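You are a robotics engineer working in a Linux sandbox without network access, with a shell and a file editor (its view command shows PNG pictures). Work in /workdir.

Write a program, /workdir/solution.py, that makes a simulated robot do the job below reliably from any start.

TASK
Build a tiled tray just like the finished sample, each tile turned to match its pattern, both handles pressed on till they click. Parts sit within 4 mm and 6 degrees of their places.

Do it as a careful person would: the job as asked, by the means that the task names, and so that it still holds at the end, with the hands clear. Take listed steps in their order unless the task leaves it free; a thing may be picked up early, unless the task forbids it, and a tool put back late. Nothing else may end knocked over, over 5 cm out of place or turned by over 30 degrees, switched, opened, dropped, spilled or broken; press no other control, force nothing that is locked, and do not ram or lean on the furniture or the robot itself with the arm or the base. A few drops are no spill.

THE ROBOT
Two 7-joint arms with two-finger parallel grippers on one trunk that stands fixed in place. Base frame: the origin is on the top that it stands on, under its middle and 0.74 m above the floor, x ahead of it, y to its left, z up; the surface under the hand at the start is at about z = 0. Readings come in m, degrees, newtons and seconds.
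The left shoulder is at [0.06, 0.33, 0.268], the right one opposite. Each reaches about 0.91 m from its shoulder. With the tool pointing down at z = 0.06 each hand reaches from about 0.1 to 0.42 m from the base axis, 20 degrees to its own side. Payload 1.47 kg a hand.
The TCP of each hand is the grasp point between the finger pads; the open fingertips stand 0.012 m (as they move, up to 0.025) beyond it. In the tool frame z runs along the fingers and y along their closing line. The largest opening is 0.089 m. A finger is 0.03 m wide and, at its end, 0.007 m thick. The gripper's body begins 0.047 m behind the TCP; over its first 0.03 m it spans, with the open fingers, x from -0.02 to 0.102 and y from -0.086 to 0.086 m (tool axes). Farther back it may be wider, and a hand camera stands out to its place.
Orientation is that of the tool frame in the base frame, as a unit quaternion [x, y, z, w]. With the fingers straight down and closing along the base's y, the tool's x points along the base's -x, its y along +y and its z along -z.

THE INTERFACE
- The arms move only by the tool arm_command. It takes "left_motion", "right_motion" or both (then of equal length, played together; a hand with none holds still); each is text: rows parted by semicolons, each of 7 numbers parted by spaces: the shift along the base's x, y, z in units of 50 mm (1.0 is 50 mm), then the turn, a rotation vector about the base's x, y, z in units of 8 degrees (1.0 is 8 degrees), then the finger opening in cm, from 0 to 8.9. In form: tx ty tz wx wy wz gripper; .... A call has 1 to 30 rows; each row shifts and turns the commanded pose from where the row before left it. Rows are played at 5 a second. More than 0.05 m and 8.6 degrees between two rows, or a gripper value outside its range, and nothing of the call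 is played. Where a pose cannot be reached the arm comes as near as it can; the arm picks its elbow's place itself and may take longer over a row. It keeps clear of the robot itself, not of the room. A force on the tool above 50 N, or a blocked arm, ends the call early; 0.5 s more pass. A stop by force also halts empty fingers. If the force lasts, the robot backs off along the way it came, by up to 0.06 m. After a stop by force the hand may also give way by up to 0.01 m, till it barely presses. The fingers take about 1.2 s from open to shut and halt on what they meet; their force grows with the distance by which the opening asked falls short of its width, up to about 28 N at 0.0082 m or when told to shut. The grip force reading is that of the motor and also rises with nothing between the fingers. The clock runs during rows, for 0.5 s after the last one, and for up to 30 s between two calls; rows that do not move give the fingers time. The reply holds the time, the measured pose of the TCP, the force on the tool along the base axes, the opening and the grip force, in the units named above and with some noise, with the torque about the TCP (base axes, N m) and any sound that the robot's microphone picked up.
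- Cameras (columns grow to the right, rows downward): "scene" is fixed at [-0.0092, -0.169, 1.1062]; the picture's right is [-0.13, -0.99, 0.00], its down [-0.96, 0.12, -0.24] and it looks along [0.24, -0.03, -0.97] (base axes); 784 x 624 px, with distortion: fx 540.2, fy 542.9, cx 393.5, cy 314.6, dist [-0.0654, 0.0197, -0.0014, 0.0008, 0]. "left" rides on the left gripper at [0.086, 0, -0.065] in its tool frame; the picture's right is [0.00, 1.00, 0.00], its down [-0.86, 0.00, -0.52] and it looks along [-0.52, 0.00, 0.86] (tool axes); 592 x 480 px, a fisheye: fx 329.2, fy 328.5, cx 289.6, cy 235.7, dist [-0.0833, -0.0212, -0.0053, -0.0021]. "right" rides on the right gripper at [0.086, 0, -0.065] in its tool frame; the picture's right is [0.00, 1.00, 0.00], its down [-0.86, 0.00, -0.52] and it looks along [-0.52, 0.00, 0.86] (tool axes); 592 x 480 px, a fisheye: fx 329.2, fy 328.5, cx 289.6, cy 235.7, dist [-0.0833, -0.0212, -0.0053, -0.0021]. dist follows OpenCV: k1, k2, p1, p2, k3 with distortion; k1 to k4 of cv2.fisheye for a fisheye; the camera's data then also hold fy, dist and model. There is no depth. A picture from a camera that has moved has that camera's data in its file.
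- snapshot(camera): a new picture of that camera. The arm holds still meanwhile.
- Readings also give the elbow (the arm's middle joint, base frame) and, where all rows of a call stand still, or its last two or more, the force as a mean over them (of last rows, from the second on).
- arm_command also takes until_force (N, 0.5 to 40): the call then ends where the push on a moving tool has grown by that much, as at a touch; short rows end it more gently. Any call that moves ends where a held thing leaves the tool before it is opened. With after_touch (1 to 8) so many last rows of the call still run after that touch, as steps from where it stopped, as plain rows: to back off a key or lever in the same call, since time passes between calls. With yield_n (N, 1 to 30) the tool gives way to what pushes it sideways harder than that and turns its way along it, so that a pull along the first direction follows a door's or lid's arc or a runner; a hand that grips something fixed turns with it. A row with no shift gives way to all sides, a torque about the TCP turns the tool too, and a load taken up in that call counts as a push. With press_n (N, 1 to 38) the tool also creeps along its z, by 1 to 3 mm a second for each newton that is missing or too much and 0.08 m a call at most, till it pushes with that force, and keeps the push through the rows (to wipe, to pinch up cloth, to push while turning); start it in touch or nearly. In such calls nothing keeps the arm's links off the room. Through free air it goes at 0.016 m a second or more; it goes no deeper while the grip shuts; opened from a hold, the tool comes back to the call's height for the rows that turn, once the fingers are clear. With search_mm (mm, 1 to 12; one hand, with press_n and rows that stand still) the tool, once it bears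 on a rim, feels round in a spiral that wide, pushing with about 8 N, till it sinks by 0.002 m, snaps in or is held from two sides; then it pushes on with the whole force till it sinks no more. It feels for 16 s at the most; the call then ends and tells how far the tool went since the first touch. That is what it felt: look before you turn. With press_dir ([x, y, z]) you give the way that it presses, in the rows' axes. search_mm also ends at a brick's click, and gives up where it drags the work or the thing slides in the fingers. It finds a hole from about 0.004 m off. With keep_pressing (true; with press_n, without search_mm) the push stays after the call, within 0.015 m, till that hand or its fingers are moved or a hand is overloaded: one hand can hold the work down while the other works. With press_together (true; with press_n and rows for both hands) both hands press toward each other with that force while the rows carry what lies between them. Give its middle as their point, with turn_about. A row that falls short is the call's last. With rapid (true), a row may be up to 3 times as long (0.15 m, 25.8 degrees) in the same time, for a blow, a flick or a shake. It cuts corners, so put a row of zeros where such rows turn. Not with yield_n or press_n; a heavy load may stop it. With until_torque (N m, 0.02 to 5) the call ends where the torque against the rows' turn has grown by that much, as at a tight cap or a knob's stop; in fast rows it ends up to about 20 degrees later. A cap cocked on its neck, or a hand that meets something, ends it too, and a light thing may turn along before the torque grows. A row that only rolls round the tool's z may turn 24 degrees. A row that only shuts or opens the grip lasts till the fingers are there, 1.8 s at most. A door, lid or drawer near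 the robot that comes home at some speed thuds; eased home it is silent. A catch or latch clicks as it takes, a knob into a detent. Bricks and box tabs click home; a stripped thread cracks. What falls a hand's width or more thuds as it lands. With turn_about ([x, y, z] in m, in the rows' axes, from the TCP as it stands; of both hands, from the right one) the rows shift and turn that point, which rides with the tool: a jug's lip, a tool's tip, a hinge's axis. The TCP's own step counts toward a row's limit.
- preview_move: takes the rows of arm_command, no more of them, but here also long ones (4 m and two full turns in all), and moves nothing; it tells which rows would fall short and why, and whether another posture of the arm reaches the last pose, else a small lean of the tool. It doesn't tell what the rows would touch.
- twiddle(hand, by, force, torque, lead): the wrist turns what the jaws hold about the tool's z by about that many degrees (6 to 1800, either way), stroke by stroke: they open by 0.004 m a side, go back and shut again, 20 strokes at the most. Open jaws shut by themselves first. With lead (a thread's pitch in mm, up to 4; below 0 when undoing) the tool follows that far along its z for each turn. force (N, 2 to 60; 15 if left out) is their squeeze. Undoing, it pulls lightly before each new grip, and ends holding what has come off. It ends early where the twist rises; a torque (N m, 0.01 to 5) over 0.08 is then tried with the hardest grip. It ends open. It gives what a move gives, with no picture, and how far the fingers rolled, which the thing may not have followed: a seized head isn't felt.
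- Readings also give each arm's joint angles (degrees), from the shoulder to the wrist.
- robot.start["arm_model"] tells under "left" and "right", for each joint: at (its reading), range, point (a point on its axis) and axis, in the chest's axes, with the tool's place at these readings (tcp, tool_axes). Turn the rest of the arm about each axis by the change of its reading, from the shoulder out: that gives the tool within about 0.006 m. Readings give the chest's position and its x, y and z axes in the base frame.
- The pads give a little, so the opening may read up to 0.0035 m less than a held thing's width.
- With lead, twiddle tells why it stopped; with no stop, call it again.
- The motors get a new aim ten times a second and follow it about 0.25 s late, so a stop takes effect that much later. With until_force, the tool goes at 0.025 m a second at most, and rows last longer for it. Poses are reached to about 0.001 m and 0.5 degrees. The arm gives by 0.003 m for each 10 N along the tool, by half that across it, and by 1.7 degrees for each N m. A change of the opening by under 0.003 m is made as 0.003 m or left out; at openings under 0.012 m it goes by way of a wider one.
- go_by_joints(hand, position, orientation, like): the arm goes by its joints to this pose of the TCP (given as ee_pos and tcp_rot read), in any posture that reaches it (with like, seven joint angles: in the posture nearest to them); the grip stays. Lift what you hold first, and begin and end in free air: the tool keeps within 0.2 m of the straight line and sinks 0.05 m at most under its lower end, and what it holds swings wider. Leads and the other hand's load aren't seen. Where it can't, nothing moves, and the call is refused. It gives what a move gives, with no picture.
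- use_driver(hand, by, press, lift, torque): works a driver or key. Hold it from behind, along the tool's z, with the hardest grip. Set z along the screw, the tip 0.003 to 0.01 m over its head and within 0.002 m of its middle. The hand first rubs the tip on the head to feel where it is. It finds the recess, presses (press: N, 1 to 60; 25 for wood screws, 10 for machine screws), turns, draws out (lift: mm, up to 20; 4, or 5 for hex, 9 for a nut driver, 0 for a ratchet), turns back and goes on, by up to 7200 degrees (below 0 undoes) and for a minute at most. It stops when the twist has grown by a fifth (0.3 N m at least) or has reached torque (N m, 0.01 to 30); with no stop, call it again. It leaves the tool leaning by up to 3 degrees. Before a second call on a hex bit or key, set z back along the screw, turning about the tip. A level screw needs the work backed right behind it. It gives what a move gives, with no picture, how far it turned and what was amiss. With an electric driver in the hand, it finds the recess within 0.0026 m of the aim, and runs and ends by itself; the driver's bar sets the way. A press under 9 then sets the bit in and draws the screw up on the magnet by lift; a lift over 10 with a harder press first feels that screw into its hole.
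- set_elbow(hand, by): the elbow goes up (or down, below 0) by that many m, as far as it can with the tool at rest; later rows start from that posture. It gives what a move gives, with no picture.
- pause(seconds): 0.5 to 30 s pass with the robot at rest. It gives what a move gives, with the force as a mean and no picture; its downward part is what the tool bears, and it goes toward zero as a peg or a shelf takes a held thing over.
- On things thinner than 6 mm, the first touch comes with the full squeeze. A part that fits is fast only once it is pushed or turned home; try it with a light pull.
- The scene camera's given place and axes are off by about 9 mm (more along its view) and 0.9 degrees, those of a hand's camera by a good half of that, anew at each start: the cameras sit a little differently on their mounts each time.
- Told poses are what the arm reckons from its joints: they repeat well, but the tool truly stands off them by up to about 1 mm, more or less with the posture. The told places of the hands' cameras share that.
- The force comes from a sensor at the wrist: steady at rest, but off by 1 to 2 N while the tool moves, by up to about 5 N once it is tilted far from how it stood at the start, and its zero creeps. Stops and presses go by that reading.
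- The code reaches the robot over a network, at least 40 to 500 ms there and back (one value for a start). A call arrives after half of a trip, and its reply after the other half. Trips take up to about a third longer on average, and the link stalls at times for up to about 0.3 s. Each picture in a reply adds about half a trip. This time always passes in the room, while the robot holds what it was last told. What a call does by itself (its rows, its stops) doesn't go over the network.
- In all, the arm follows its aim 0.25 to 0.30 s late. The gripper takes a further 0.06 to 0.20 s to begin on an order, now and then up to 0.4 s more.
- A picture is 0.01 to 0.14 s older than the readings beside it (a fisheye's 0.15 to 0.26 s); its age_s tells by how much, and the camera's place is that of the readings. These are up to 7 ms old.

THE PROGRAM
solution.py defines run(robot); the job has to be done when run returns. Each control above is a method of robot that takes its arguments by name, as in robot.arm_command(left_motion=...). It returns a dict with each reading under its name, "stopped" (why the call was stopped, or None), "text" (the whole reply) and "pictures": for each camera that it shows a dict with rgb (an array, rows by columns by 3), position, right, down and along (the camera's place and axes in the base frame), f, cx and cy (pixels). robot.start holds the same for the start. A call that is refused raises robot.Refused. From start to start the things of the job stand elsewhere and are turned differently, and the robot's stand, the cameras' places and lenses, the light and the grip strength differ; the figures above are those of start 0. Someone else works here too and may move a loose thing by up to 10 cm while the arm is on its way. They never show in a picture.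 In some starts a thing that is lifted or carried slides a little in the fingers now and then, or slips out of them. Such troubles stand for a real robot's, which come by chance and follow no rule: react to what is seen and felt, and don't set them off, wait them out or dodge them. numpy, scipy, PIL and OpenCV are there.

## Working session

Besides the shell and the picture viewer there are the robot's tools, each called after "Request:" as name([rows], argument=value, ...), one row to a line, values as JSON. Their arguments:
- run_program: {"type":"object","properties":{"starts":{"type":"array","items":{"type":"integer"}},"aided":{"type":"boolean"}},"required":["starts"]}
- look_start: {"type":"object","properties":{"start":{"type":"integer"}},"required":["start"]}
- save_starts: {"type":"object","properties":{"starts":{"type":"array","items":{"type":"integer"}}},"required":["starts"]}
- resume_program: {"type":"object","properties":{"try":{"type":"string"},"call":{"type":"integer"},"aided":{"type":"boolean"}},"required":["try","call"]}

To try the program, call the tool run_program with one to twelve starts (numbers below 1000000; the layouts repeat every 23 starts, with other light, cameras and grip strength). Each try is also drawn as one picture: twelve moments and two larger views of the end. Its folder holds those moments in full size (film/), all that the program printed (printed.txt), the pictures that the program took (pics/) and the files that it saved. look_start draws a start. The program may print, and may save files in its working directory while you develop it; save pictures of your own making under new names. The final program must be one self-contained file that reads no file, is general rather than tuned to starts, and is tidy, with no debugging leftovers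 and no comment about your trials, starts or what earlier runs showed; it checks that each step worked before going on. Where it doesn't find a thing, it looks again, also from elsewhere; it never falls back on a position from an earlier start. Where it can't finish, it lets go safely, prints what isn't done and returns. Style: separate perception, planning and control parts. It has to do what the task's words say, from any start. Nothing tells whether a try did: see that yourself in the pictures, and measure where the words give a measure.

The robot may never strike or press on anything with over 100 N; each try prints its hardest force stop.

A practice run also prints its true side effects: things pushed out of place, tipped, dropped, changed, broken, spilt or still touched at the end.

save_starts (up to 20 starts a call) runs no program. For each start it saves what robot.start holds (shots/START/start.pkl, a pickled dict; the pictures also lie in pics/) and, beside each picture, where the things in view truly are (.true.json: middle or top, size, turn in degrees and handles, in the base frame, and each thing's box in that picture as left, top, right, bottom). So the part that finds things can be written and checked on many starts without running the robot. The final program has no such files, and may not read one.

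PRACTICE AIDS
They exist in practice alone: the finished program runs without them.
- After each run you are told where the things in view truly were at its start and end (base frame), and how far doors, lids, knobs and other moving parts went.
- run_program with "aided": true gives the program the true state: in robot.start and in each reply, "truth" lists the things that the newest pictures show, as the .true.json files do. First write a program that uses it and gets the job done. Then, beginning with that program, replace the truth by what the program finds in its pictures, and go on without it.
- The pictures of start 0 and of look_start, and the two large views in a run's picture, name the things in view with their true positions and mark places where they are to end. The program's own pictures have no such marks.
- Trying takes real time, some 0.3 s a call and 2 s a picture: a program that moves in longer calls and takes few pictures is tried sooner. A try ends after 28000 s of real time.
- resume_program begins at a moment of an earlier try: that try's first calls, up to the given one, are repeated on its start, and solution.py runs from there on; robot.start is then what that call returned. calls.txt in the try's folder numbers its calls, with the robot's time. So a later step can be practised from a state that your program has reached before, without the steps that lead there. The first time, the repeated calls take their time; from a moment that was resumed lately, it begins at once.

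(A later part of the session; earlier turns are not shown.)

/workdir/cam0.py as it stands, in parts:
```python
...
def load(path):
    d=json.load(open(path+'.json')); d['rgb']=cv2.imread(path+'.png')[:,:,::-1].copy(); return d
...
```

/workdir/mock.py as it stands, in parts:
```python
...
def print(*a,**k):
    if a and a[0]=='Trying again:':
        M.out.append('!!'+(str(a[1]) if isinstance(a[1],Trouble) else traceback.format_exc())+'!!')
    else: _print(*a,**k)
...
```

```bash
cd /workdir && cat src/h_build.py; cat dev.py exp1.py exp2.py build.sh
```

```text
# ======================================================================================
# Control: the steps of the job
# ======================================================================================

FINGER_THICKNESS = 7 * MM
ROW_END = 99 * MM       # where the outer edge of a row is pushed to
MAX_SETBACKS = 25


class Builder:
    def __init__(self, cell):
        self.cell = cell
        self.chance = np.random.default_rng(0)
        self.setbacks = 0
        self.fresh_setbacks = 0     # since a part was last mounted
        self.clicked = []

    def hands_for(self, kind):
        """The hands to try, the one nearer to the rack first for tiles."""
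        cell = self.cell
        return [cell.left, cell.right] if kind in TILES and cell.rack.pose[1, 3] > 0.15 else [cell.right, cell.left]

    def plan(self, hand, options, opening):
        """The best of some ways; after setbacks, chance has a say so that the same one is not tried again and again."""
        for option in options:
            option.cost += self.chance.uniform(0, 0.6 * min(self.fresh_setbacks, 5))
        return self.cell.plan(hand, options, opening) if options else None

    # ---- taking and leaving

    def plan_pick(self, hand, parts, slant, grip_costs):
        options = [option for part in parts for option in pick_options(part, slant, grip_costs, self.cell.parts())]
        return self.plan(hand, options, max((option.opening for option in options), default=0))

    def come_down(self, hand, goal):
        hand.move(raised(goal, LIFT - 0.012), raised(goal, 0.022))
        if hand.feel(goal, 4 * MM, 4) > 2 * MM:
            raise Trouble("the fingers met something on their way down")

    def pick(self, hand, reach):
        cell, part = self.cell, reach.part
        cell.use(hand)
        hand.open_to(reach.opening)
        cell.travel_to(hand, reach.posture)
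        views = [hand.look()]
        seen, match = fit_loose(views, part, cell.scenery())
        if match < good_match(part.kind):
            seen, match = fit_loose([cell.look_at(hand, part.pose[:3, 3], 0.2, views)], part, cell.scenery())
            if match < good_match(part.kind):
                raise Trouble(f"a {part.kind.name} is no longer where it was")
            cell.travel_to(hand, reach.posture)
        part.pose = seen.pose
        self.come_down(hand, part.pose @ reach.grip.pose)
        cell.loose.remove(part)
        hand.grasp(part, reach.grip.width)
        hand.rise(LIFT)

    def set_down(self, hand, taker):
        """Leaves the held part on a free bit of the bench, upright if it can, where a hand will easily take it."""
        cell = self.cell
        options = set_down_options(hand.held, hand.held_width, taker.arm.base, cell.area, cell.scenery(), cell.tray.bottom)
        options.sort(key=lambda option: option.cost + 3 * norm(option.spot[:2, 3] - hand.tool[:2, 3]))
        batches = (options[first:first + 60] for first in range(0, len(options), 60))
        reach = next(filter(None, (self.plan(hand, batch, hand.held_width + 0.008) for batch in batches)), None)
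        if reach is None:
            raise Trouble(f"no free place for a {hand.held.kind.name}")
        _, down, back, away = reach.poses
        cell.travel_to(hand, reach.posture)
        hand.move(raised(down, 0.025))
        hand.feel(raised(down, -MM), 3 * MM, 5)
        part = hand.release(0.008)
        rest = hand.aim @ inverse(down)
        hand.move(rest @ back, step=0.01)
        hand.move(away)
        cell.loose.append(part)
        views = [cell.look_at(hand, part.pose[:3, 3], 0.22)]
        views.append(cell.look_at(hand, part.pose[:3, 3], 0.22, views))
        upright = Part(part.kind, flat_pose(*part.pose[:3, 3], yaw_of(part.pose))).resting()
        seen, match = fit_loose(views, upright, [other for other in cell.scenery() if other is not part])
        if match < good_match(part.kind) + 0.1:
            raise Trouble(f"a {part.kind.name} did not stay as it was set down")
        part.pose = seen.pose

    def shift_aside(self, parts, taker=None):
        """Moves one of some parts to where it is easy to take."""
        hands = self.hands_for(parts[0].kind)
        for slant, hand in itertools.product(SLANTS, hands):
            reach = self.plan_pick(hand, parts, slant, lambda grip: 0.0)
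            if reach:
                self.pick(hand, reach)
                self.cell.measure_held(hand, hand.look())
                return self.set_down(hand, taker or hands[0])
        raise Trouble(f"no hand can take a {parts[0].kind.name}")

    def slide_tray(self, goal):
        """Takes hold of a rail that sits on its pins and slides the tray over the bench."""
        cell, hand, tray = self.cell, self.cell.right, self.cell.tray
        cell.use(hand)
        options = [option for slot in tray.long_rails if slot.part for slant in SLANTS
                   for option in pick_options(slot.part, slant, lambda grip: 40 * abs(grip.along) - grip.cost, cell.parts())]
        for option in options:
            option.in_tray = inverse(tray.bottom.pose) @ option.poses[1]
            option.poses = [over_the_tray(tray, option.poses[0]), *option.poses, goal @ option.in_tray, raised(goal @ option.in_tray, LIFT)]
        reach = self.plan(hand, options, 0.028)
        if reach is None:
            raise Trouble("the tray cannot be slid to a roomier place")
        hand.open_to(reach.opening)
        cell.travel_to(hand, reach.posture)
        cell.follow_tray(hand)
        self.come_down(hand, tray.bottom.pose @ reach.in_tray)
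        hand.open_to(0.006)
        if not hand.grips(reach.grip.width):
            raise Trouble("the tray's rail is not between the fingers")
        start = hand.aim
        way = [blend(tray.bottom.pose, goal, share) @ inverse(tray.bottom.pose) @ start for share in (0.25, 0.5, 0.75, 1)]
        hand.play(way, 5 * MM, until_force=14)
        tray.move(hand.aim @ inverse(start))
        hand.open_to(0.022)
        hand.rise(LIFT)
        cell.follow_tray(hand, cell.look_at(hand, tray.bottom.pose[:3, 3], 0.22))

    # ---- filling a slot

    def fill(self, slot):
        """Fetches a part and mounts it; or, if none can be mounted as it lies, shifts one to a better place."""
        cell = self.cell
        parts = [part for part in cell.loose if part.kind is slot.kind]
        hands = self.hands_for(slot.kind)

        @functools.lru_cache(None)
        def mounting_cost(hand, grip):
            options = suits_mounting(slot.kind, grip) and mount_options(
                cell.tray, slot, Part(slot.kind, inverse(grip.pose)), grip.width, cell.parts())
            reach = options and best_reach(cell.obstacles(hand), options, hand_spheres(grip.width + 0.006))
            return reach.cost if reach else None

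        for slant, hand in itertools.product(SLANTS, hands):
            reach = self.plan_pick(hand, parts, slant, functools.partial(mounting_cost, hand))
            if reach:
                self.pick(hand, reach)
                self.mount(hand, slot)
                self.fresh_setbacks = 0
                return
        for slant, hand in itertools.product(SLANTS, hands):
            if any(mounting_cost(hand, grip) is not None for family in grips_of(slot.kind, slant) for grip in family):
                return self.shift_aside(parts, hand)
        raise Trouble(f"the place of a {slot.kind.name} cannot be reached")

    def mount(self, hand, slot):
        cell = self.cell
        reach = self.plan(hand, mount_options(cell.tray, slot, hand.held, hand.held_width, cell.parts()), hand.held_width + 0.006)
        if reach is None:
            raise Trouble(f"the {slot.kind.name} cannot be brought to its place")
        cell.travel_to(hand, reach.posture)
        (self.lay_tile if slot.kind in TILES else self.slip_on_pins)(hand, reach.place, reach.poses[:-2])
        hand.release(0.006)
        slot.part = Part(slot.kind, cell.tray.bottom.pose @ slot.start)
        hand.rise(LIFT)
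        if slot.kind in TILES:
            hand.move(reach.poses[0])
            views = [hand.look()]
            cell.follow_tray(hand, views[0])
            slot.part = (cell.part_in(slot, views)
                         or cell.part_in(slot, [cell.look_at(hand, slot.part.pose[:3, 3], 0.2, views)]))
            if slot.part is None:
                raise Trouble(f"the {slot.kind.name} does not sit in its place")

    def aim_for(self, hand, place, lookouts):
        """The tool's pose that puts the held part at a place in the tray. The first lookout shows it, the last the tray."""
        kind = hand.held.kind
        for lookout in lookouts:
            hand.move(lookout)
            view = hand.look()
            if lookout is lookouts[0]:
                slid = self.cell.measure_held(hand, view)
                if slid is None or slid > 12 * MM:
                    raise Trouble(f"the {kind.name} does not sit in the fingers as it should")
        self.cell.follow_tray(hand, view)
        return self.cell.tray.bottom.pose @ place @ inverse(hand.held.pose)

    def lay_tile(self, hand, place, lookouts):
        """Lowers a tile. One that belongs at a rail goes down a little way from it and is slid up to it."""
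        tray = self.cell.tray
        side = np.sign(np.round(place[1, 3], 2))
        hemmed_in = any(slot.part and abs(slot.start[0, 3] - place[0, 3]) < 0.03 for slot in tray.rows[2])
        run_up = 0 if hemmed_in else 3 * MM * side
        for spread in np.linspace(-0.4, 1.6, 8).clip(0) * MM:
            goal = raised(self.aim_for(hand, shift(y=self.chance.uniform(-spread, spread) - run_up) @ place, lookouts), 0.3 * MM)
            hand.move(raised(goal, LIFT - 0.012), raised(goal, 0.024))
            if hand.feel(goal, 3 * MM, 3) < 2.5 * MM:
                if run_up:
                    hand.play([shift(*tray.bottom.pose[:3, 1] * (run_up + 0.8 * MM * side)) @ goal], 2 * MM)
                return
            hand.move(raised(goal, LIFT - 0.012))
        raise Trouble(f"the {hand.held.kind.name} does not go down into its place")

    def slip_on_pins(self, hand, place, lookouts):
        """Lowers a rail or a handle over two pins. If it meets their tops, it looks again and tries a little aside."""
        kind = hand.held.kind
        entry = PIN_TOP - {LONG_RAIL: 0, SHORT_RAIL: 10 * MM, HANDLE: 20 * MM}[kind]
        for spread in np.linspace(-0.2, 1.3, 12).clip(0) * MM:
            along, one_end, other_end = self.chance.uniform(-spread, spread, 3)
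            aside = flat_pose(0.7 * along, (one_end + other_end) / 2, 0, (one_end - other_end) / kind.length)
            goal = self.aim_for(hand, place @ aside, lookouts)
            hand.move(raised(goal, LIFT - 0.008), raised(goal, entry + 9 * MM))
            if hand.feel(raised(goal, entry - 6 * MM), MM, 2.5) < 2 * MM and hand.feel(goal, 3 * MM, 5) < 7 * MM:
                return
            hand.move(raised(goal, LIFT - 0.008))
        raise Trouble(f"the {kind.name} does not go onto its pins")

    # ---- closing the rows

    def measure_tiles(self, hand):
        """Looks down on the tray and fits each tile in it."""
        cell, views, unseen = self.cell, [], self.cell.tray.tiles
        hand.open_to(WIDE_OPEN)
        while unseen and len(views) < 4:
            views.append(cell.look_at(hand, cell.tray.bottom.pose[:3, 3], 0.21, views))
            cell.follow_tray(hand, views[-1])
            fits = {slot: fit_part(views[-1:], slot.part, flat_doubt(4, 3), cell.scenery()) for slot in unseen}
            unseen = [slot for slot, (tile, match) in fits.items() if match < GOOD_TILE_MATCH or not slot.holds(cell.tray.local(tile))]
            for slot in set(fits) - set(unseen):
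                slot.part.pose = fits[slot][0].pose
        if unseen:
            raise Trouble("a tile in the tray is not where it was")

    def push_row(self, hand, row, outward):
        """Pushes the end of a row inward with the back of the shut fingers."""
        cell, tray = self.cell, self.cell.tray
        edge = tray.row_end(row, outward)

        def poses(yaw):
            start, end = (tray.bottom.pose @ tool_pose((outward * (x + FINGER_THICKNESS), row[0].place[1, 3], 2 * MM + fingertip(0)), yaw)
                          for x in (edge + 5 * MM, ROW_END))
            return [over_the_tray(tray, raised(start, LIFT)), raised(start, LIFT), start, end, raised(blend(end, start, 0.3), LIFT)]

        hand.open_to(0)
        reach = self.plan(hand, [Reach(poses(yaw), yaw=yaw) for yaw in (np.pi / 2, -np.pi / 2)], 0)
        if reach is None:
            raise Trouble("the end of a row cannot be reached")
        cell.travel_to(hand, reach.posture)
        cell.follow_tray(hand)
        _, _, start, end, _ = poses(reach.yaw)
        self.come_down(hand, start)
        hand.feel(end, 3 * MM, 5)
        front = outward * apply(inverse(tray.bottom.pose), hand.tool[:3, 3])[0] - FINGER_THICKNESS - 0.025
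        for slot in sorted(row, key=lambda slot: -outward * slot.place[0, 3]):
            ahead = min(front - outward * tray.local(slot.part)[0, 3], 0)
            slot.part.pose = tray.bottom.pose @ shift(outward * ahead) @ tray.local(slot.part)
            front = outward * tray.local(slot.part)[0, 3] - 0.05
        clear = blend(hand.aim, start, 0.3)
        hand.move(clear, raised(clear, LIFT))

    def make_room(self, rail):
        """Pushes the rows of tiles out of a short rail's place."""
        hand, tray, outward = self.cell.right, self.cell.tray, np.sign(rail.place[0, 3])
        self.cell.use(hand)
        for _ in range(4):
            self.measure_tiles(hand)
            rows = [row for row in tray.rows if tray.row_end(row, outward) > ROW_END + 1.8 * MM]
            if not rows:
                return
            for row in rows:
                self.push_row(hand, row, outward)
        raise Trouble("the rows of tiles do not close up")

    # ---- pressing a handle on

    def press_handle(self, slot):
        cell, hand = self.cell, self.cell.right
        cell.use(hand)
        hand.open_to(0)
        for along in (0.042, -0.042):
            def poses(yaw):
                home = cell.tray.bottom.pose @ slot.place @ tool_pose((along, 0, 5 * MM + fingertip(0)), yaw)
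                return [over_the_tray(cell.tray, raised(home, 0.03)), raised(home, 0.03), home]

            reach = self.plan(hand, [Reach(poses(yaw), yaw=yaw) for yaw in (np.pi / 2, -np.pi / 2)], 0)
            if reach is None:
                raise Trouble("a handle cannot be reached for pressing")
            cell.travel_to(hand, reach.posture)
            cell.follow_tray(hand)
            _, above, home = poses(reach.yaw)
            hand.move(above, raised(home, 0.014))
            for force in (5, 10, 10, 10):
                hand.feel(raised(home, -0.013), MM, force)
                note("press", force, (hand.tool[2, 3] - home[2, 3]) / MM, hand.reading("contact_force"), hand.readings["text"][-200:])
            hand.move(above)
        self.clicked.append(slot)

    # ---- the whole job

    def advance(self):
        """Does the next thing that the tray needs. Tells whether there was one."""
        cell, tray = self.cell, self.cell.tray
        empty = [slot for slot in tray.slots if slot.part is None]
        unpressed = [slot for slot in tray.handles if slot.part and slot not in self.clicked]
        if not empty and not unpressed:
            return False
        rails = sorted((slot for slot in tray.long_rails if slot.part is None), key=lambda slot: cramping(
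            apply(tray.bottom.pose @ slot.place, np.outer((-0.03, 0.03), X)), cell.fixtures))
        roomier = len(rails) < 2 and roomier_place(tray.bottom, cell.fixtures, cell.rack, cell.loose)
        strays = [part for part in cell.loose if in_the_way([tray.bottom.pose], part, 0.002 if roomier or rails else 0.024)]
        if strays:
            self.shift_aside(strays)
        elif roomier:
            goal, blockers = roomier
            self.shift_aside(blockers) if blockers else self.slide_tray(goal)
        elif rails:
            self.fill(rails[0])
        elif unpressed:
            self.press_handle(unpressed[0])
        else:
            if empty[0] in tray.short_rails:
                self.make_room(empty[0])
            self.fill(empty[0])
        return True

    def free_hands(self):
        for hand in self.cell.hands:
            if hand.tool[2, 3] < 0.09:
                if not hand.held:
                    hand.open_to(min(hand.width + 0.004, WIDE_OPEN))
                hand.rise(0.1 - hand.tool[2, 3])
            if hand.held:
                self.set_down(hand, hand)

    def recover(self):
        """Frees the hands and finds out how things stand."""
        self.free_hands()
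        if self.cell.tray is None:
            self.cell.find_rack()
        self.cell.survey()

    def build(self):
        """Works on till the tray is done or there have been too many setbacks."""
        unsure = True
        while self.setbacks < MAX_SETBACKS:
            try:
                if unsure:
                    self.recover()
                    unsure = False
                if not self.advance():
                    return
            except Exception as trouble:
                print("Trying again:", trouble)
                self.setbacks, self.fresh_setbacks, unsure = self.setbacks + 1, self.fresh_setbacks + 1, True


def run(robot):
    cell = Cell(robot)
    Builder(cell).build()
    for hand in cell.hands:
        cell.travel_to(hand, cell.parking_of(hand))

# ---- development wrapper ----
import pickle, time, traceback, sys, builtins
np.set_printoptions(precision=2, suppress=True, linewidth=170)
_LOG = []
def note(*a): _LOG.append(' '.join(str(x) for x in a))
def print(*a):
    if a and not isinstance(a[-1], Trouble) and isinstance(a[-1], Exception): a = a + (traceback.format_exc(),)
    note('>>>', *a); builtins.print('#%d' % (len(_REC.log) - 1), *a)
def _show(p): return '%s %s y%.2f t%.1f' % (p.kind.name, p.pose[:3, 3] * 1000, yaw_of(p.pose) / DEG, tilt_of(p.pose) / DEG)
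class Recorder:
    def __init__(s, robot):
        s.robot, s.start, s.Refused, s.log, s.pics = robot, robot.start, robot.Refused, [], 0
        s.keep('start', {}, robot.start)
    def keep(s, name, kw, r):
        if not isinstance(r, str):
            r = dict(r); r['pictures'] = {c: {k: v for k, v in p.items() if k != 'rgb'} for c, p in (r.get('pictures') or {}).items()}
        s.log.append((name, kw, r))
    def __getattr__(s, name):
        def call(**kw):
            try: r = getattr(s.robot, name)(**kw)
            except s.Refused as e:
                s.keep(name, kw, str(e)); note('   #%d %s REFUSED %s' % (len(s.log) - 1, name, e), np.round(kw.get('like', 0))); raise
            s.keep(name, kw, r)
            h = kw.get('hand') or ('left' if 'left_motion' in kw else 'right')
            if name != 'snapshot':
                q = np.array(r[h + '_joint angles'])
                more = (' offlike %.0f' % abs(q - kw['like']).max()) if 'like' in kw else ' ' + str({k: v for k, v in kw.items() if 'motion' not in k} or '')
                extra = {k: v for k, v in r.items() if not k.startswith(('left', 'right', 'chest', 'stopped', 'hardest', 'stops so')) and k not in ('t', 'text', 'pictures', 'truth')}
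                note('   #%d t%.0f %s %s p%s q%s F%s w%.1f/%.0f%s %s %s' % (len(s.log) - 1, r['t'], name[:3], h[0], (np.array(r[h + '_ee_pos']) * 1000).round(1), q.round().astype(int), r[h + '_contact_force'], r[h + '_gripper_width'] * 1000, r[h + '_gripper_force'], more, (r['stopped'] or '')[:150].replace('the force on the tool changed by as much as was asked; the commanded pose now lies on the row', 'TOUCH|').split('|')[0], extra or ''))
            else: s.pics += 1; note('   #%d snap %d' % (len(s.log) - 1, s.pics))
            return r
        return call
def _trace(owner, name, after=None, before=None):
    f = owner[name] if isinstance(owner, dict) else getattr(owner, name)
    def g(*a, **k):
        caller = sys._getframe(1).f_code.co_name
        if before: note(name.upper(), before(*a, **k))
        r = f(*a, **k)
        if after:
            t = after(caller, r, *a, **k)
            if t: note('      ', name, '<' + caller, t)
        return r
    owner.__setitem__(name, g) if isinstance(owner, dict) else setattr(owner, name, g)
_G = globals()
_trace(_G, 'fit_part', lambda c, r, v, p, *a: c in ('part_in', 'measure_held') and 'm%.2f moved %s %s' % (r[1], (inverse(v[0].tool) @ r[0].pose - inverse(v[0].tool) @ p.pose)[:3, 3] * 1000, v[0].tool[:3, :3].T @ rotvec_of(r[0].pose @ inverse(p.pose)) / DEG))
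_trace(_G, 'fit_loose', lambda c, r, v, p, *a: c in ('pick', 'set_down') and 'm%.2f %s moved %s' % (r[1], _show(r[0]), (r[0].pose - p.pose)[:3, 3] * 1000))
_trace(_G, 'fit_outlines', lambda c, r, v, p, *a: c in ('fit_tray',) and 'm%.2f moved %s %.2f' % (r[1], (r[0] @ p[0].pose - p[0].pose)[:3, 3] * 1000, yaw_of(r[0]) / DEG))
_trace(_G, 'calibrate', lambda c, r, cam, *a: '%s %s %s' % (cam.calibrated, (inverse(NOMINAL_MOUNT) @ cam.mount)[:3, 3] * 1000, rotvec_of(inverse(NOMINAL_MOUNT) @ cam.mount) * 1000))
_trace(Cell, 'take_stock', lambda c, r, s, *a: 'missing %s\n' % r + '\n'.join('          ' + ('loose ' if p in s.loose else '') + _show(p) for p in s.parts()))
_trace(Hand, 'feel', lambda c, r, s, g, *a: '%s %s' % ((s.tool - g)[:3, 3] * 1000, rotvec_of(s.tool @ inverse(g)) / DEG))
_trace(Builder, 'fill', before=lambda s, slot: '%s %s cpu %.0f' % (slot.kind.name, slot.place[:2, 3] * 1000, time.process_time()))
_trace(Builder, 'pick', before=lambda s, h, r: '%s %s cost %.1f tilt %.0f roll %.0f along %.0f open %.0f' % (h.side, _show(r.part), r.cost, tool_tilt(r.poses[0]) / DEG, r.grip.roll / DEG, r.grip.along * 1000, r.opening * 1000))
for _n in ('mount', 'set_down', 'push_row', 'press_handle', 'recover', 'slide_tray', 'shift_aside'): _trace(Builder, _n, before=lambda *a: '')
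_trace(Builder, 'measure_tiles', lambda c, r, s, h: '\n' + '\n'.join('        ' + ' '.join('%s%5.1f' % ((s.cell.tray.local(t.part) - t.place)[:2, 3] * 1000, yaw_of(inverse(t.place) @ s.cell.tray.local(t.part)) / DEG) for t in row) for row in s.cell.tray.rows))
_FITS, _CELLS = [], []
_trace(Cell, '__init__', lambda c, r, s, *a: _CELLS.append(s))
def _pk(ps): return [(p.kind.name, p.pose.copy()) for p in ps]
_look = Hand.look
def _look2(s):
    v = _look(s); v.call = len(_REC.log) - 1; return v
Hand.look = _look2
def _keep(owner, name, what):
    f = getattr(owner, name)
    def g(s, *a, **k):
        _FITS.append((name, len(_REC.log) - 1, dict(what(s, *a, **k), scenery=_pk(s.scenery()), tray=_pk(s.tray.parts()) if s.tray else None)))
        return f(s, *a, **k)
    setattr(owner, name, g)
_keep(Cell, 'fit_tray', lambda s, views, hand=None: dict(views=[v.call for v in views], held=_pk([hand.held]) if hand and hand.held else []))
_keep(Cell, 'measure_held', lambda s, hand, view: dict(views=[view.call], held=_pk([hand.held]), width=hand.held_width))
_keep(Cell, 'take_stock', lambda s, views, earlier: dict(views=[v.call for v in views]))
_run = run
def run(robot):
    global _REC
    _REC = rec = Recorder(robot); t0 = time.process_time()
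    try: _run(rec)
    except Exception: print(traceback.format_exc())
    print('cpu %.0f' % (time.process_time() - t0), 'pics', rec.pics)
    pickle.dump((_FITS, {h.side: (h.camera.mount, h.camera.white) for h in _CELLS[0].hands}), open('fits.pkl', 'wb'))
    if type(robot).__name__ not in ('Replay', 'Mock'):
        pickle.dump(rec.log, open('log.pkl', 'wb')); open('trace.txt', 'w').write('\n'.join(_LOG) + '\n')

# experiment: frame only
def _tray_init(self, bottom, f=Tray.__init__):
    f(self, bottom); self.slots = self.long_rails + self.short_rails + self.handles
Tray.__init__ = _tray_init
Builder.make_room = lambda self, rail: None
MAX_SETBACKS = 5

# experiment: survey only
def _adv(self): return False
Builder.advance = _adv
#!/bin/bash
# usage: build.sh [extra files...]  -> solution.py
cd /workdir; cat src/[a-h]_*.py "$@" > solution.py; python -m py_compile solution.py && wc -l solution.py
```

```bash
cd /workdir && cat ld.py tb.sh t45.py pins.py; ls runs | tail -12; grep -n "press" runs/010_start4/trace.txt runs/010_start5/trace.txt | cut -c1-400
```

```text
import glob,os
os.environ.setdefault('OMP_NUM_THREADS','1'); os.environ.setdefault('OPENBLAS_NUM_THREADS','1')
for f in sorted(glob.glob('/workdir/src/[a-h]_*.py')): exec(compile(open(f).read(),f,'exec'))
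import pickle,time,json,sys
np.set_printoptions(precision=2,suppress=True,linewidth=180)
def load_pic(path):
    p=json.load(open(path[:-4]+'.json')); p['rgb']=cv2.imread(path)[...,::-1].copy(); return p
def pic_view(path,cam,opening=.0888):
    p=load_pic(path); axes=Rotation.from_matrix(np.array([p['right'],p['down'],p['along']]).T).as_matrix()
    pos=np.array(p['position'])-axes@NOMINAL_MOUNT[:3,:3].T@NOMINAL_MOUNT[:3,3]
    return View(p,cam,pos,opening)
def truth(s):
    th={}
    for c in ('scene','left','right'):
        for t in json.load(open(f'/workdir/shots/{s%23}/pics/000_{c}.true.json'))['things']: th[(t['name'],tuple(t['centre']))]=t
    return list(th.values())
def overlay(view,parts,scale=2,col=(0,255,0)):
    im=cv2.resize(np.ascontiguousarray(view.picture['rgb'][...,::-1]),None,fx=scale,fy=scale,interpolation=cv2.INTER_CUBIC)
    for part in parts:
        eye=apply(inverse(part.pose),view.eye)
        for so in part.kind.solids:
            for a,b in so.outline(eye)[0]:
                n=int(norm(a-b)/.003)+2; P=view.project(apply(part.pose,np.linspace(a,b,n)))
                for u,v in (P+.5)*scale-.5:
                    if 0<=u<im.shape[1]-1 and 0<=v<im.shape[0]-1: im[int(round(v)),int(round(u))]=col
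    return im
import re
def run5_views(s,cam):
    fs=sorted(glob.glob(f'/workdir/runs/005_start{s}/pics/*_right.png'))[1:]
    lines=open(f'/workdir/runs/005_start{s}/printed.txt').read().split('\n')
    ps=[np.array(re.search(r'p\[(.*?)\]',lines[i-1]).group(1).split(),float)/1000 for i,l in enumerate(lines) if 'snap' in l and ' r p[' in lines[i-1]]
    assert len(ps)==len(fs)==16
    return [View(load_pic(f),cam,p,w) for f,p,w in zip(fs,ps,[.0888]*12+[.062,.03,.016,0])]
def survey_data(s):
    cams=pickle.load(open('/workdir/cams.pkl','rb')); cam=Camera(); cam.mount,cam.white,ry=cams[s]
    vs=run5_views(s,cam); return vs[6:12],ry,vs[12:]
def run4_views():
    cam=survey_data(0)[0][0].camera; last=None; vs=[]
    for e in pickle.load(open('/workdir/runs/004_start0/log.pkl','rb')):
        for r in e:
            if not isinstance(r,dict): continue
            if 'right_ee_pos' in r: last=r
            p=r if 'rgb' in r else (r.get('pictures') or {}).get('right')
            if p and last: vs.append(View(p,cam,last['right_ee_pos'],last['right_gripper_width']))
    return vs
def show(part): return '%-11s %s yaw %7.2f tilt %5.1f'%(part.kind.name,part.pose[:3,3]*1000,yaw_of(part.pose)/DEG,tilt_of(part.pose)/DEG)
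def sheet(name,ims,cols=3):
    ims=list(ims)
    while len(ims)%cols: ims.append(ims[0]*0)
    cv2.imwrite('/workdir/view/'+name,np.vstack([np.hstack(ims[i:i+cols]) for i in range(0,len(ims),cols)]),[1,93])
import re
def run_views(d):
    """call number -> view, with the calibrated camera"""
    log=pickle.load(open(d+'/log.pkl','rb')); cams={'left':Camera(),'right':Camera()}; vs={}; last=None
    tr=open(d+'/trace.txt').read(); files=[f for f in sorted(glob.glob(d+'/pics/*.png'),key=lambda f:int(os.path.basename(f).split('_')[0])) if '/000_' not in f]
    for m in re.finditer(r'snap \d+\n\s+calibrate <calibrate True \[(.*?)\] \[(.*?)\]',tr):
        n=int(re.findall(r'#(\d+) snap',tr[:m.start()+8])[-1]); side=log[n][1]['camera']
        cams[side].mount=NOMINAL_MOUNT@pose(*(np.array(g.split(),float)/1000 for g in m.groups()))
    for i,(name,kw,r) in enumerate(log):
        if isinstance(r,str): continue
        if 'right_ee_pos' in r: last=r
        if name=='snapshot':
            c=kw['camera']; vs[i]=View(load_pic(files.pop(0)),cams[c],last[c+'_ee_pos'],last[c+'_gripper_width'])
    for c in cams.values():
        mine=[v for v in vs.values() if v.camera is c][:7]
        if mine: c.white=bench_colour(mine)
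    return vs
KINDS={k.name:k for k in (*TILES,*RAILS,HANDLE,BOARD,RACK,FIXTURES,PEDESTALS)}
def unpk(l): return [Part(KINDS[n],p) for n,p in l]
_RC={}
def load_run(name):
    if name not in _RC:
        d='/workdir/runs/'+name; vs=run_views(d); fits,cams=pickle.load(open(d+'/fits.pkl','rb'))
        log=pickle.load(open(d+'/log.pkl','rb'))
        for i,v in vs.items(): v.camera.mount,v.camera.white=cams[log[i][1]['camera']]
        _RC[name]=vs,fits
    return _RC[name]
class _R: pass
def cell_at(name,call,what):
    """a Cell, a hand and the views as they were at a recorded fit"""
    vs,fits=load_run(name); f=[f for n,c,f in fits if n==what and c==call][0]
    r=_R(); r.start=pickle.load(open('/workdir/shots/0/start.pkl','rb')); c=Cell(r); sc=unpk(f['scenery'])
    c.fixtures=[p for p in sc if p.kind is FIXTURES]; c.rack=[p for p in sc if p.kind is RACK][0]; c.area=BENCH_TOP+(0,c.rack.pose[1,3])
    n=0
    if f['tray']:
        tp=unpk(f['tray']); c.tray=Tray(tp[0]); n=len(tp)
        for p in tp[1:]: min((s for s in c.tray.slots if s.kind is p.kind),key=lambda s:norm(s.start[:3,3]-c.tray.local(p)[:3,3])).part=p
    c.loose=sc[3+n:]; h=c.right
    if f.get('held'): h.held=unpk(f['held'])[0]; h.held_width=f.get('width',0)
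    return c,h,[vs[i] for i in f['views']]
def show_hits(view,parts,others,doubt=None,scale=1.3):
    im=cv2.resize(np.ascontiguousarray(view.picture['rgb'][...,::-1]),None,fx=scale,fy=scale,interpolation=cv2.INTER_CUBIC)
    doubt=doubt or flat_doubt(2,1); others=[o for o in others if o not in parts]
    pr=Profiles([view],parts,others,doubt,doubt.frame_for(parts[0]),3,.0007)
    P=np.vstack([outline_points(view,p,parts,others)[0] for p in parts]); hits=pr.steps[:,abs(pr.offsets)<=1].max(1); lev=pr.leverage().max(1)
    for (u,v),h,w in zip((view.project(P)+.5)*scale-.5,hits,pr.weights): cv2.circle(im,(int(u),int(v)),1+int(w>.5),(int(255*(1-h)),int(255*h),int(255*(1-h))),-1)
    cv2.putText(im,str((hits@pr.leverage()).round(2)),(5,20),0,.6,(0,255,255),2)
    return im
#!/bin/bash
# tb.sh run [lines]: lines before each trouble
grep -B${2:-4} '^>>> Try' runs/$1/trace.txt | cut -c1-${3:-170}
exec(open('/workdir/ld.py').read())
def mounts(run):
    """first attempt of each mounting: (kind, slot xy, outward snap, inward snap, probes)"""
    tr=open(f'runs/{run}/trace.txt').read(); out=[]
    for blk in tr.split('FILL ')[1:]:
        m=re.search(r'MOUNT \n(?:.*go_.*\n)+\s+#(\d+) snap.*\n(?:.*fit_part.*\n)+(?:\s+#\d+ t.*\n\s+#(\d+) snap.*\n)?\s+fit_outlines',blk)
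        if m and 'tile' not in blk[:12]: out.append((blk[:5],np.array(re.search(r'\[(.*?)\]',blk).group(1).split(),float)/1000,int(m.group(1)),int(m.group(2) or m.group(1)),[float(x.split()[2]) for x in re.findall(r'slip_on_pins \[(.*?)\]',blk)]))
    return out
def slot_pins(xy): return np.array([(x,y,31) for x,y in PIN_PLACES if (xy[0] and x*xy[0]>0) or (xy[1] and y*xy[1]>0)])*MM
if __name__=='__main__':
  ims=[]
  for run in sys.argv[1:]:
    vs,_=load_run(run)
    for kind,xy,a,b,probes in mounts(run):
        c,h,views=cell_at(run,b,'fit_tray'); c.fit_tray(views,h); v=views[0]; B=c.tray.bottom
        pins=apply(B.pose,slot_pins(xy)); pins=pins[np.argsort(norm(pins-v.eye))]
        ch,m=fit_outlines(views,[B],Doubt((1,1,.2),(.05,.05,.5)),c.scenery(v,h)); d=(apply(ch,pins)-pins)@v.tool[:3,:3]*1e3
        print(run[4:],kind,a,b,'m%.2f'%m,'near',d[0,:2].round(1),'far',d[1,:2].round(1),len(probes),probes[:5])
        g=(np.arange(80)-39.5)*.25*MM
        for w in (vs[a],vs[b]):
            im=(np.clip(w.colours(pins[0]+grid(g,g)@(w.tool[:3,:3]*(1,1,0)).T)*.75,0,1)*255).astype(np.uint8)[...,::-1].copy()
            im=cv2.resize(im,None,fx=1.5,fy=1.5); cv2.circle(im,(60,60),15,(0,255,0),1); cv2.putText(im,'%s:%d'%(run[9:],a),(1,10),0,.35,(0,255,255),1); ims.append(im)
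  sheet('a.jpg',ims,12)
# pins.py RUNS: one line per mounting: the probes
import sys,re
for run in sys.argv[1:]:
    out=''
    for l in open(f'runs/{run}/trace.txt'):
        if l.startswith('FILL'): kind=l[5:10]
        m=re.match(r'\s+#(\d+)',l)
        if m: c=m.group(1)
        if l.startswith('MOUNT'): out+=f'\n  {kind} #{c}:'
        if 'feel <slip_on' in l or 'feel <lay' in l: out+=' %.1f'%float(l.split('[')[1].split(']')[0].split()[2])
        if l.startswith('>>> Try'): out+=' !'+l[18:48].strip()
    print(run,out)
009_start20
009_start22
009_start7
009_start9
010_start1
010_start11
010_start12
010_start15
010_start2
010_start3
010_start4
010_start5
runs/010_start4/trace.txt:219:       feel <press_handle [ 0.18  0.64 14.57] [-0.13 -0.04 -0.11]
runs/010_start4/trace.txt:220:press 5 1.5673379406184045 [ 0.1 -0.1  0.9] 0], [0.0, 1.0, 0.0], [0.0, 0.0, 1.0]]
runs/010_start4/trace.txt:223:       feel <press_handle [ 0.28  0.84 14.57] [-0.13 -0.04 -0.11]
runs/010_start4/trace.txt:224:press 10 1.5673379406184045 [-0.2 -0.2  1.3] .0], [0.0, 1.0, 0.0], [0.0, 0.0, 1.0]]
runs/010_start4/trace.txt:227:       feel <press_handle [-0.02  0.54 14.57] [-0.13 -0.04 -0.11]
runs/010_start4/trace.txt:228:press 10 1.5673379406184045 [-0.3  0.2  1.2] .0], [0.0, 1.0, 0.0], [0.0, 0.0, 1.0]]
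runs/010_start4/trace.txt:231:       feel <press_handle [ 0.38  0.74 14.57] [-0.13 -0.04 -0.11]
runs/010_start4/trace.txt:232:press 10 1.5673379406184045 [-0.2 -0.1  1.5] .0], [0.0, 1.0, 0.0], [0.0, 0.0, 1.0]]
runs/010_start4/trace.txt:240:       feel <press_handle [ 0.09 -0.35 14.73] [ 0.16 -0.07 -0.16]
runs/010_start4/trace.txt:241:press 5 1.7325600370555887 [-0.1  0.   0.7] 0], [0.0, 1.0, 0.0], [0.0, 0.0, 1.0]]
runs/010_start4/trace.txt:244:       feel <press_handle [-0.11 -0.55 14.63] [ 0.16 -0.07 -0.16]
runs/010_start4/trace.txt:245:press 10 1.632560037055586 [-0.1  0.   0.7] .0], [0.0, 1.0, 0.0], [0.0, 0.0, 1.0]]
runs/010_start4/trace.txt:248:       feel <press_handle [ 0.29 -0.55 14.63] [ 0.16 -0.07 -0.16]
runs/010_start4/trace.txt:249:press 10 1.632560037055586 [-0.1 -0.1  0.6] .0], [0.0, 1.0, 0.0], [0.0, 0.0, 1.0]]
runs/010_start4/trace.txt:252:       feel <press_handle [ 0.19 -0.55 14.73] [ 0.16 -0.07 -0.16]
runs/010_start4/trace.txt:253:press 10 1.7325600370555887 [ 0.2 -0.4  0.6] .0], [0.0, 1.0, 0.0], [0.0, 0.0, 1.0]]
```

```bash
cd /workdir && sed -n 185,260p runs/010_start4/trace.txt | cut -c1-260; python - <<'E'
import pickle
log=pickle.load(open('/workdir/runs/010_start4/log.pkl','rb'))
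for i,(n,kw,r) in enumerate(log):
    if kw.get('until_force') in (5,10) and not isinstance(r,str) and 'press' and r['right_gripper_width']<.002:
        print(i,r['text'][:900]); print(); 
        if i>0 and kw.get('until_force')==10: break
E
```

```text
MOUNT 
   #114 t219 go_ r p[ 383.2 -272.4  109.4] q[  9 -16   1 155   0  41 -27] F[0.1, 0.2, -0.9] w10.6/27 offlike 1  
   #115 t221 go_ r p[457.4 -42.3 139. ] q[ 36  10   0 120   0  50 -48] F[-0.3, 0.2, -1.1] w10.6/28 offlike 1  
   #116 snap 30
       fit_part <measure_held m0.98 moved [-0.52  0.32 -0.86] [ 0.7   0.84 -0.16]
       fit_part <measure_held m0.94 moved [-0.1   0.36 -0.05] [ 0.69  0.06 -0.17]
   #117 t224 arm r p[390.8 -42.5 139.7] q[ 39   1   2 132   0  48 -43] F[0.1, 0.5, -1.0] w10.6/28   
   #118 snap 31
       fit_outlines <fit_tray m0.94 moved [ 0.42 -0.78 -0.31] -0.15
   #119 t226 arm r p[423.4 -40.2 104. ] q[ 37   9   2 128  -2  42 -44] F[-0.1, 0.2, -0.8] w10.6/28   
   #120 t229 arm r p[423.3 -40.3  93.9] q[ 37  10   2 129  -2  41 -44] F[-0.1, 0.0, 0.0] w10.6/28 {'until_force': 2.5} stopped in row 13 (right hand): TOUCH 
       feel <slip_on_pins [-0.09 -0.09  4.71] [-0.15 -0.08 -0.09]
   #121 t230 arm r p[423.2 -39.8 131.1] q[ 37   6   2 127  -2  47 -44] F[-0.1, 0.5, -1.2] w10.6/28   
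   #122 t232 arm r p[457.9 -43.1 139.1] q[ 35  10   1 120   0  50 -48] F[0.2, 0.1, -1.1] w10.6/28   
   #123 snap 32
       fit_part <measure_held m0.97 moved [-0.5   0.02 -0.56] [-0.2   1.01 -0.09]
       fit_part <measure_held m0.93 moved [-0.02  0.04 -0.05] [-0.07  0.05 -0.08]
   #124 t234 arm r p[390.4 -42.8 139.8] q[ 37   1   4 132   0  48 -43] F[0.0, 0.0, -0.9] w10.6/28   
   #125 snap 33
       fit_outlines <fit_tray m0.94 moved [-0.33 -0.14 -0.28] 0.02
   #126 t236 arm r p[423.3 -40.5 104.4] q[ 36   9   3 128  -1  42 -44] F[0.1, 0.1, -0.9] w10.6/28   
   #127 t240 arm r p[423.1 -40.6  89.8] q[ 36  11   3 129  -2  40 -44] F[0.0, 0.0, -0.8] w10.6/28 {'until_force': 2.5}  
       feel <slip_on_pins [ 0.04 -0.33  0.66] [ 0.25  0.14 -0.03]
   #128 t241 arm r p[423.5 -40.4  86.2] q[ 36  11   3 129  -2  40 -44] F[-0.1, -0.3, 0.3] w10.6/28 {'until_force': 5} stopped in row 2 (right hand): TOUCH 
       feel <slip_on_pins [ 0.44 -0.13  2.06] [ 0.25  0.14 -0.03]
   #129 t243 arm r p[423.5 -40.4  86.2] q[ 36  11   3 129  -2  40 -44] F[0.1, 0.1, 0.1] w17.1/0   
   #130 t245 arm r p[422.6 -40.5 141.3] q[ 36   5   3 126  -1  48 -44] F[0.2, -0.1, -0.2] w17.1/0   
PRESS_HANDLE 
   #131 t246 arm r p[422.6 -40.6 141. ] q[ 36   5   3 126  -1  48 -44] F[0.1, 0.0, -0.2] w0.0/21   
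   #132 t249 go_ r p[427.8   0.7 127.6] q[  38   12    4  120   -1   48 -131] F[0.0, 0.0, 0.0] w0.0/21 offlike 3  
   #133 snap 34
       fit_outlines <fit_tray m0.87 moved [ 0.7  -0.1  -0.74] 0.03
   #134 t251 arm r p[428.3   0.9 111. ] q[  38   14    5  121   -2   46 -131] F[0.1, 0.2, -0.2] w0.0/21   
   #135 t255 arm r p[428.8   1.3  98.7] q[  37   15    5  121   -2   44 -131] F[0.1, -0.1, 0.9] w0.0/22 {'until_force': 5} stopped in row 17 (right hand): TOUCH 
       feel <press_handle [ 0.18  0.64 14.57] [-0.13 -0.04 -0.11]
press 5 1.5673379406184045 [ 0.1 -0.1  0.9] 0], [0.0, 1.0, 0.0], [0.0, 0.0, 1.0]]
stopped in row 17 (right hand): the force on the tool changed by as much as was asked; the commanded pose now lies on the row's line, as far along as the tool got
   #136 t258 arm r p[428.9   1.5  98.7] q[  37   15    5  121   -2   44 -131] F[-0.2, -0.2, 1.3] w0.0/22 {'until_force': 10} stopped in row 8 (right hand): TOUCH 
       feel <press_handle [ 0.28  0.84 14.57] [-0.13 -0.04 -0.11]
press 10 1.5673379406184045 [-0.2 -0.2  1.3] .0], [0.0, 1.0, 0.0], [0.0, 0.0, 1.0]]
stopped in row 8 (right hand): the force on the tool changed by as much as was asked; the commanded pose now lies on the row's line, as far along as the tool got
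   #137 t260 arm r p[428.6   1.2  98.7] q[  37   15    5  121   -2   44 -131] F[-0.3, 0.2, 1.2] w0.0/21 {'until_force': 10} stopped in row 7 (right hand): TOUCH 
       feel <press_handle [-0.02  0.54 14.57] [-0.13 -0.04 -0.11]
press 10 1.5673379406184045 [-0.3  0.2  1.2] .0], [0.0, 1.0, 0.0], [0.0, 0.0, 1.0]]
stopped in row 7 (right hand): the force on the tool changed by as much as was asked; the commanded pose now lies on the row's line, as far along as the tool got
   #138 t262 arm r p[429.    1.4  98.7] q[  37   15    5  121   -2   44 -131] F[-0.2, -0.1, 1.5] w0.0/21 {'until_force': 10} stopped in row 8 (right hand): TOUCH 
       feel <press_handle [ 0.38  0.74 14.57] [-0.13 -0.04 -0.11]
press 10 1.5673379406184045 [-0.2 -0.1  1.5] .0], [0.0, 1.0, 0.0], [0.0, 0.0, 1.0]]
stopped in row 8 (right hand): the force on the tool changed by as much as was asked; the commanded pose now lies on the row's line, as far along as the tool got
   #139 t263 arm r p[428.1   0.6 127.1] q[  37   12    6  120   -2   48 -131] F[-0.3, 0.2, -0.2] w0.0/20   
   #140 t265 go_ r p[419.6 -82.6 126.6] q[  -3    2   38  133   -2   45 -138] F[0.1, 0.2, 0.2] w0.0/22 offlike 3  
   #141 snap 35
       fit_outlines <fit_tray m1.00 moved [-0.63  0.54 -0.93] 0.17
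   #142 t267 arm r p[419.6 -81.7 110.9] q[  -3    5   37  134   -4   43 -136] F[-0.2, 0.1, 0.2] w0.0/21   
   #143 t271 arm r p[419.7 -82.3  98.7] q[  -2    6   37  134   -6   41 -135] F[-0.1, 0.0, 0.7] w0.0/21 {'until_force': 5} stopped in row 16 (right hand): TOUCH 
       feel <press_handle [ 0.09 -0.35 14.73] [ 0.16 -0.07 -0.16]
press 5 1.7325600370555887 [-0.1  0.   0.7] 0], [0.0, 1.0, 0.0], [0.0, 0.0, 1.0]]
stopped in row 16 (right hand): the force on the tool changed by as much as was asked; the commanded pose now lies on the row's line, as far along as the tool got
   #144 t273 arm r p[419.5 -82.5  98.6] q[  -2    6   37  134   -6   41 -135] F[-0.1, 0.0, 0.7] w0.0/21 {'until_force': 10} stopped in row 6 (right hand): TOUCH 
       feel <press_handle [-0.11 -0.55 14.63] [ 0.16 -0.07 -0.16]
press 10 1.632560037055586 [-0.1  0.   0.7] .0], [0.0, 1.0, 0.0], [0.0, 0.0, 1.0]]
stopped in row 6 (right hand): the force on the tool changed by as much as was asked; the commanded pose now lies on the row's line, as far along as the tool got
   #145 t275 arm r p[419.9 -82.5  98.6] q[  -2    7   37  134   -6   41 -135] F[-0.1, -0.1, 0.6] w0.0/22 {'until_force': 10} stopped in row 5 (right hand): TOUCH 
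       feel <press_handle [ 0.29 -0.55 14.63] [ 0.16 -0.07 -0.16]
press 10 1.632560037055586 [-0.1 -0.1  0.6] .0], [0.0, 1.0, 0.0], [0.0, 0.0, 1.0]]
stopped in row 5 (right hand): the force on the tool changed by as much as was asked; the commanded pose now lies on the row's line, as far along as the tool got
   #146 t277 arm r p[419.8 -82.5  98.7] q[  -2    7   37  134   -6   41 -135] F[0.2, -0.4, 0.6] w0.0/21 {'until_force': 10} stopped in row 6 (right hand): TOUCH 
       feel <press_handle [ 0.19 -0.55 14.73] [ 0.16 -0.07 -0.16]
press 10 1.7325600370555887 [ 0.2 -0.4  0.6] .0], [0.0, 1.0, 0.0], [0.0, 0.0, 1.0]]
stopped in row 6 (right hand): the force on the tool changed by as much as was asked; the commanded pose now lies on the row's line, as far along as the tool got
   #147 t278 arm r p[419.2 -81.8 126.9] q[  -3    2   38  133   -2   45 -138] F[0.1, 0.4, 0.1] w0.0/21   
FILL handle [-109.5    0. ] cpu 32
SHIFT_ASIDE 
PICK right handle [ 444.22 -530.01    9.69] y-2.27 t87.0 cost 5.3 tilt 13 roll -100 along -1 open 23
   #148 t280 arm r p[419.3 -81.7 126.6] q[  -3    2   38  133   -2   45 -138] F[0.4, 0.3, 0.2] w22.8/0   
   #149 t284 go_ r p[ 444.5 -525.5   83.9] q[  3   5 -26 140 -19  32  -5] F[0.2, -0.1, -0.1] w22.8/0 offlike 7  
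135 t: 255.2
left_ee_pos: [0.1626, 0.6123, 0.3001]
left_tcp_rot: [0.174, 0.985, 0.001, 0.0]
left_contact_force: [-0.1, -0.1, 0.1]
left_torque: [0.03, 0.0, 0.0]
left_gripper_width: 0.0889
left_gripper_force: 0.0
left_joint angles: [-68.9, -35.5, -0.9, 136.6, -0.5, 78.7, 90.4]
left_elbow: [0.0141, 0.2121, 0.5371]
right_ee_pos: [0.4288, 0.0013, 0.0987]
right_tcp_rot: [0.052, 0.999, -0.001, 0.0]
right_contact_force: [0.1, -0.1, 0.9]
right_torque: [-0.04, 0.05, 0.02]
right_gripper_width: 0.0
right_gripper_force: 21.7
right_joint angles: [37.4, 15.0, 4.7, 121.0, -1.9, 44.2, -130.7]
right_elbow: [0.1579, -0.2502, 0.538]
right joints allow a turn about the tool's z of: [350.0, -50.0]
chest position: [0.0001, 0.0, 0.2679]
chest axes: [[1.0, 0.0, 0.0], [0.0, 1.0, 0.0], [0.0, 0.0, 1.0]]
stopped in row 17 (right hand): the force on the tool changed by as much as was asked; the commanded pose now lies on

136 t: 257.5
left_ee_pos: [0.1626, 0.6123, 0.3001]
left_tcp_rot: [0.174, 0.985, 0.001, 0.0]
left_contact_force: [0.0, -0.2, 0.1]
left_torque: [0.03, 0.02, 0.0]
left_gripper_width: 0.0889
left_gripper_force: 0.0
left_joint angles: [-68.9, -35.5, -0.9, 136.6, -0.5, 78.7, 90.4]
left_elbow: [0.0141, 0.2121, 0.5371]
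right_ee_pos: [0.4289, 0.0015, 0.0987]
right_tcp_rot: [0.052, 0.999, -0.001, 0.0]
right_contact_force: [-0.2, -0.2, 1.3]
right_torque: [-0.05, 0.01, 0.03]
right_gripper_width: 0.0
right_gripper_force: 21.7
right_joint angles: [37.3, 15.0, 4.8, 120.9, -1.9, 44.2, -130.7]
right_elbow: [0.158, -0.2499, 0.537]
right joints allow a turn about the tool's z of: [350.0, -50.0]
chest position: [0.0001, 0.0, 0.2679]
chest axes: [[1.0, 0.0, 0.0], [0.0, 1.0, 0.0], [0.0, 0.0, 1.0]]
stopped in row 8 (right hand): the force on the tool changed by as much as was asked; the commanded pose now lies on 
```

```bash
cd /workdir && python - <<'E'
import pickle,glob
for d in sorted(glob.glob('runs/01[0]*')+glob.glob('runs/009*')):
    try: log=pickle.load(open(d+'/log.pkl','rb'))
    except Exception as e: print(d,e); continue
    for i,(n,kw,r) in enumerate(log):
        if isinstance(r,str): continue
        t=r.get('text','')
        for l in t.split('\n'):
            if any(w in l.lower() for w in ('click','sound','heard','thud','microph')): print(d[5:],i,n,l[:150])
E
ls runs/010_start4; cat runs/010_start4/*.txt | grep -v '^ ' | head -0; sed -n 1,400p runs/010_start5/trace.txt | grep -n -i "handle" | cut -c1-200 | head -40
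```

```text
010_start4 200 go_by_joints heard: thud
calls.txt
film
film.png
fits.pkl
log.pkl
pics
printed.txt
solution.py
trace.txt
42:          loose handle [ 159.4  -713.31    9.82] y-22.16 t87.0
43:          loose handle [ 292.67 -621.51    9.29] y154.58 t87.0
137:          loose handle [ 159.22 -713.46    9.84] y-21.90 t87.0
138:          loose handle [ 292.42 -621.75    9.37] y154.63 t87.0
```

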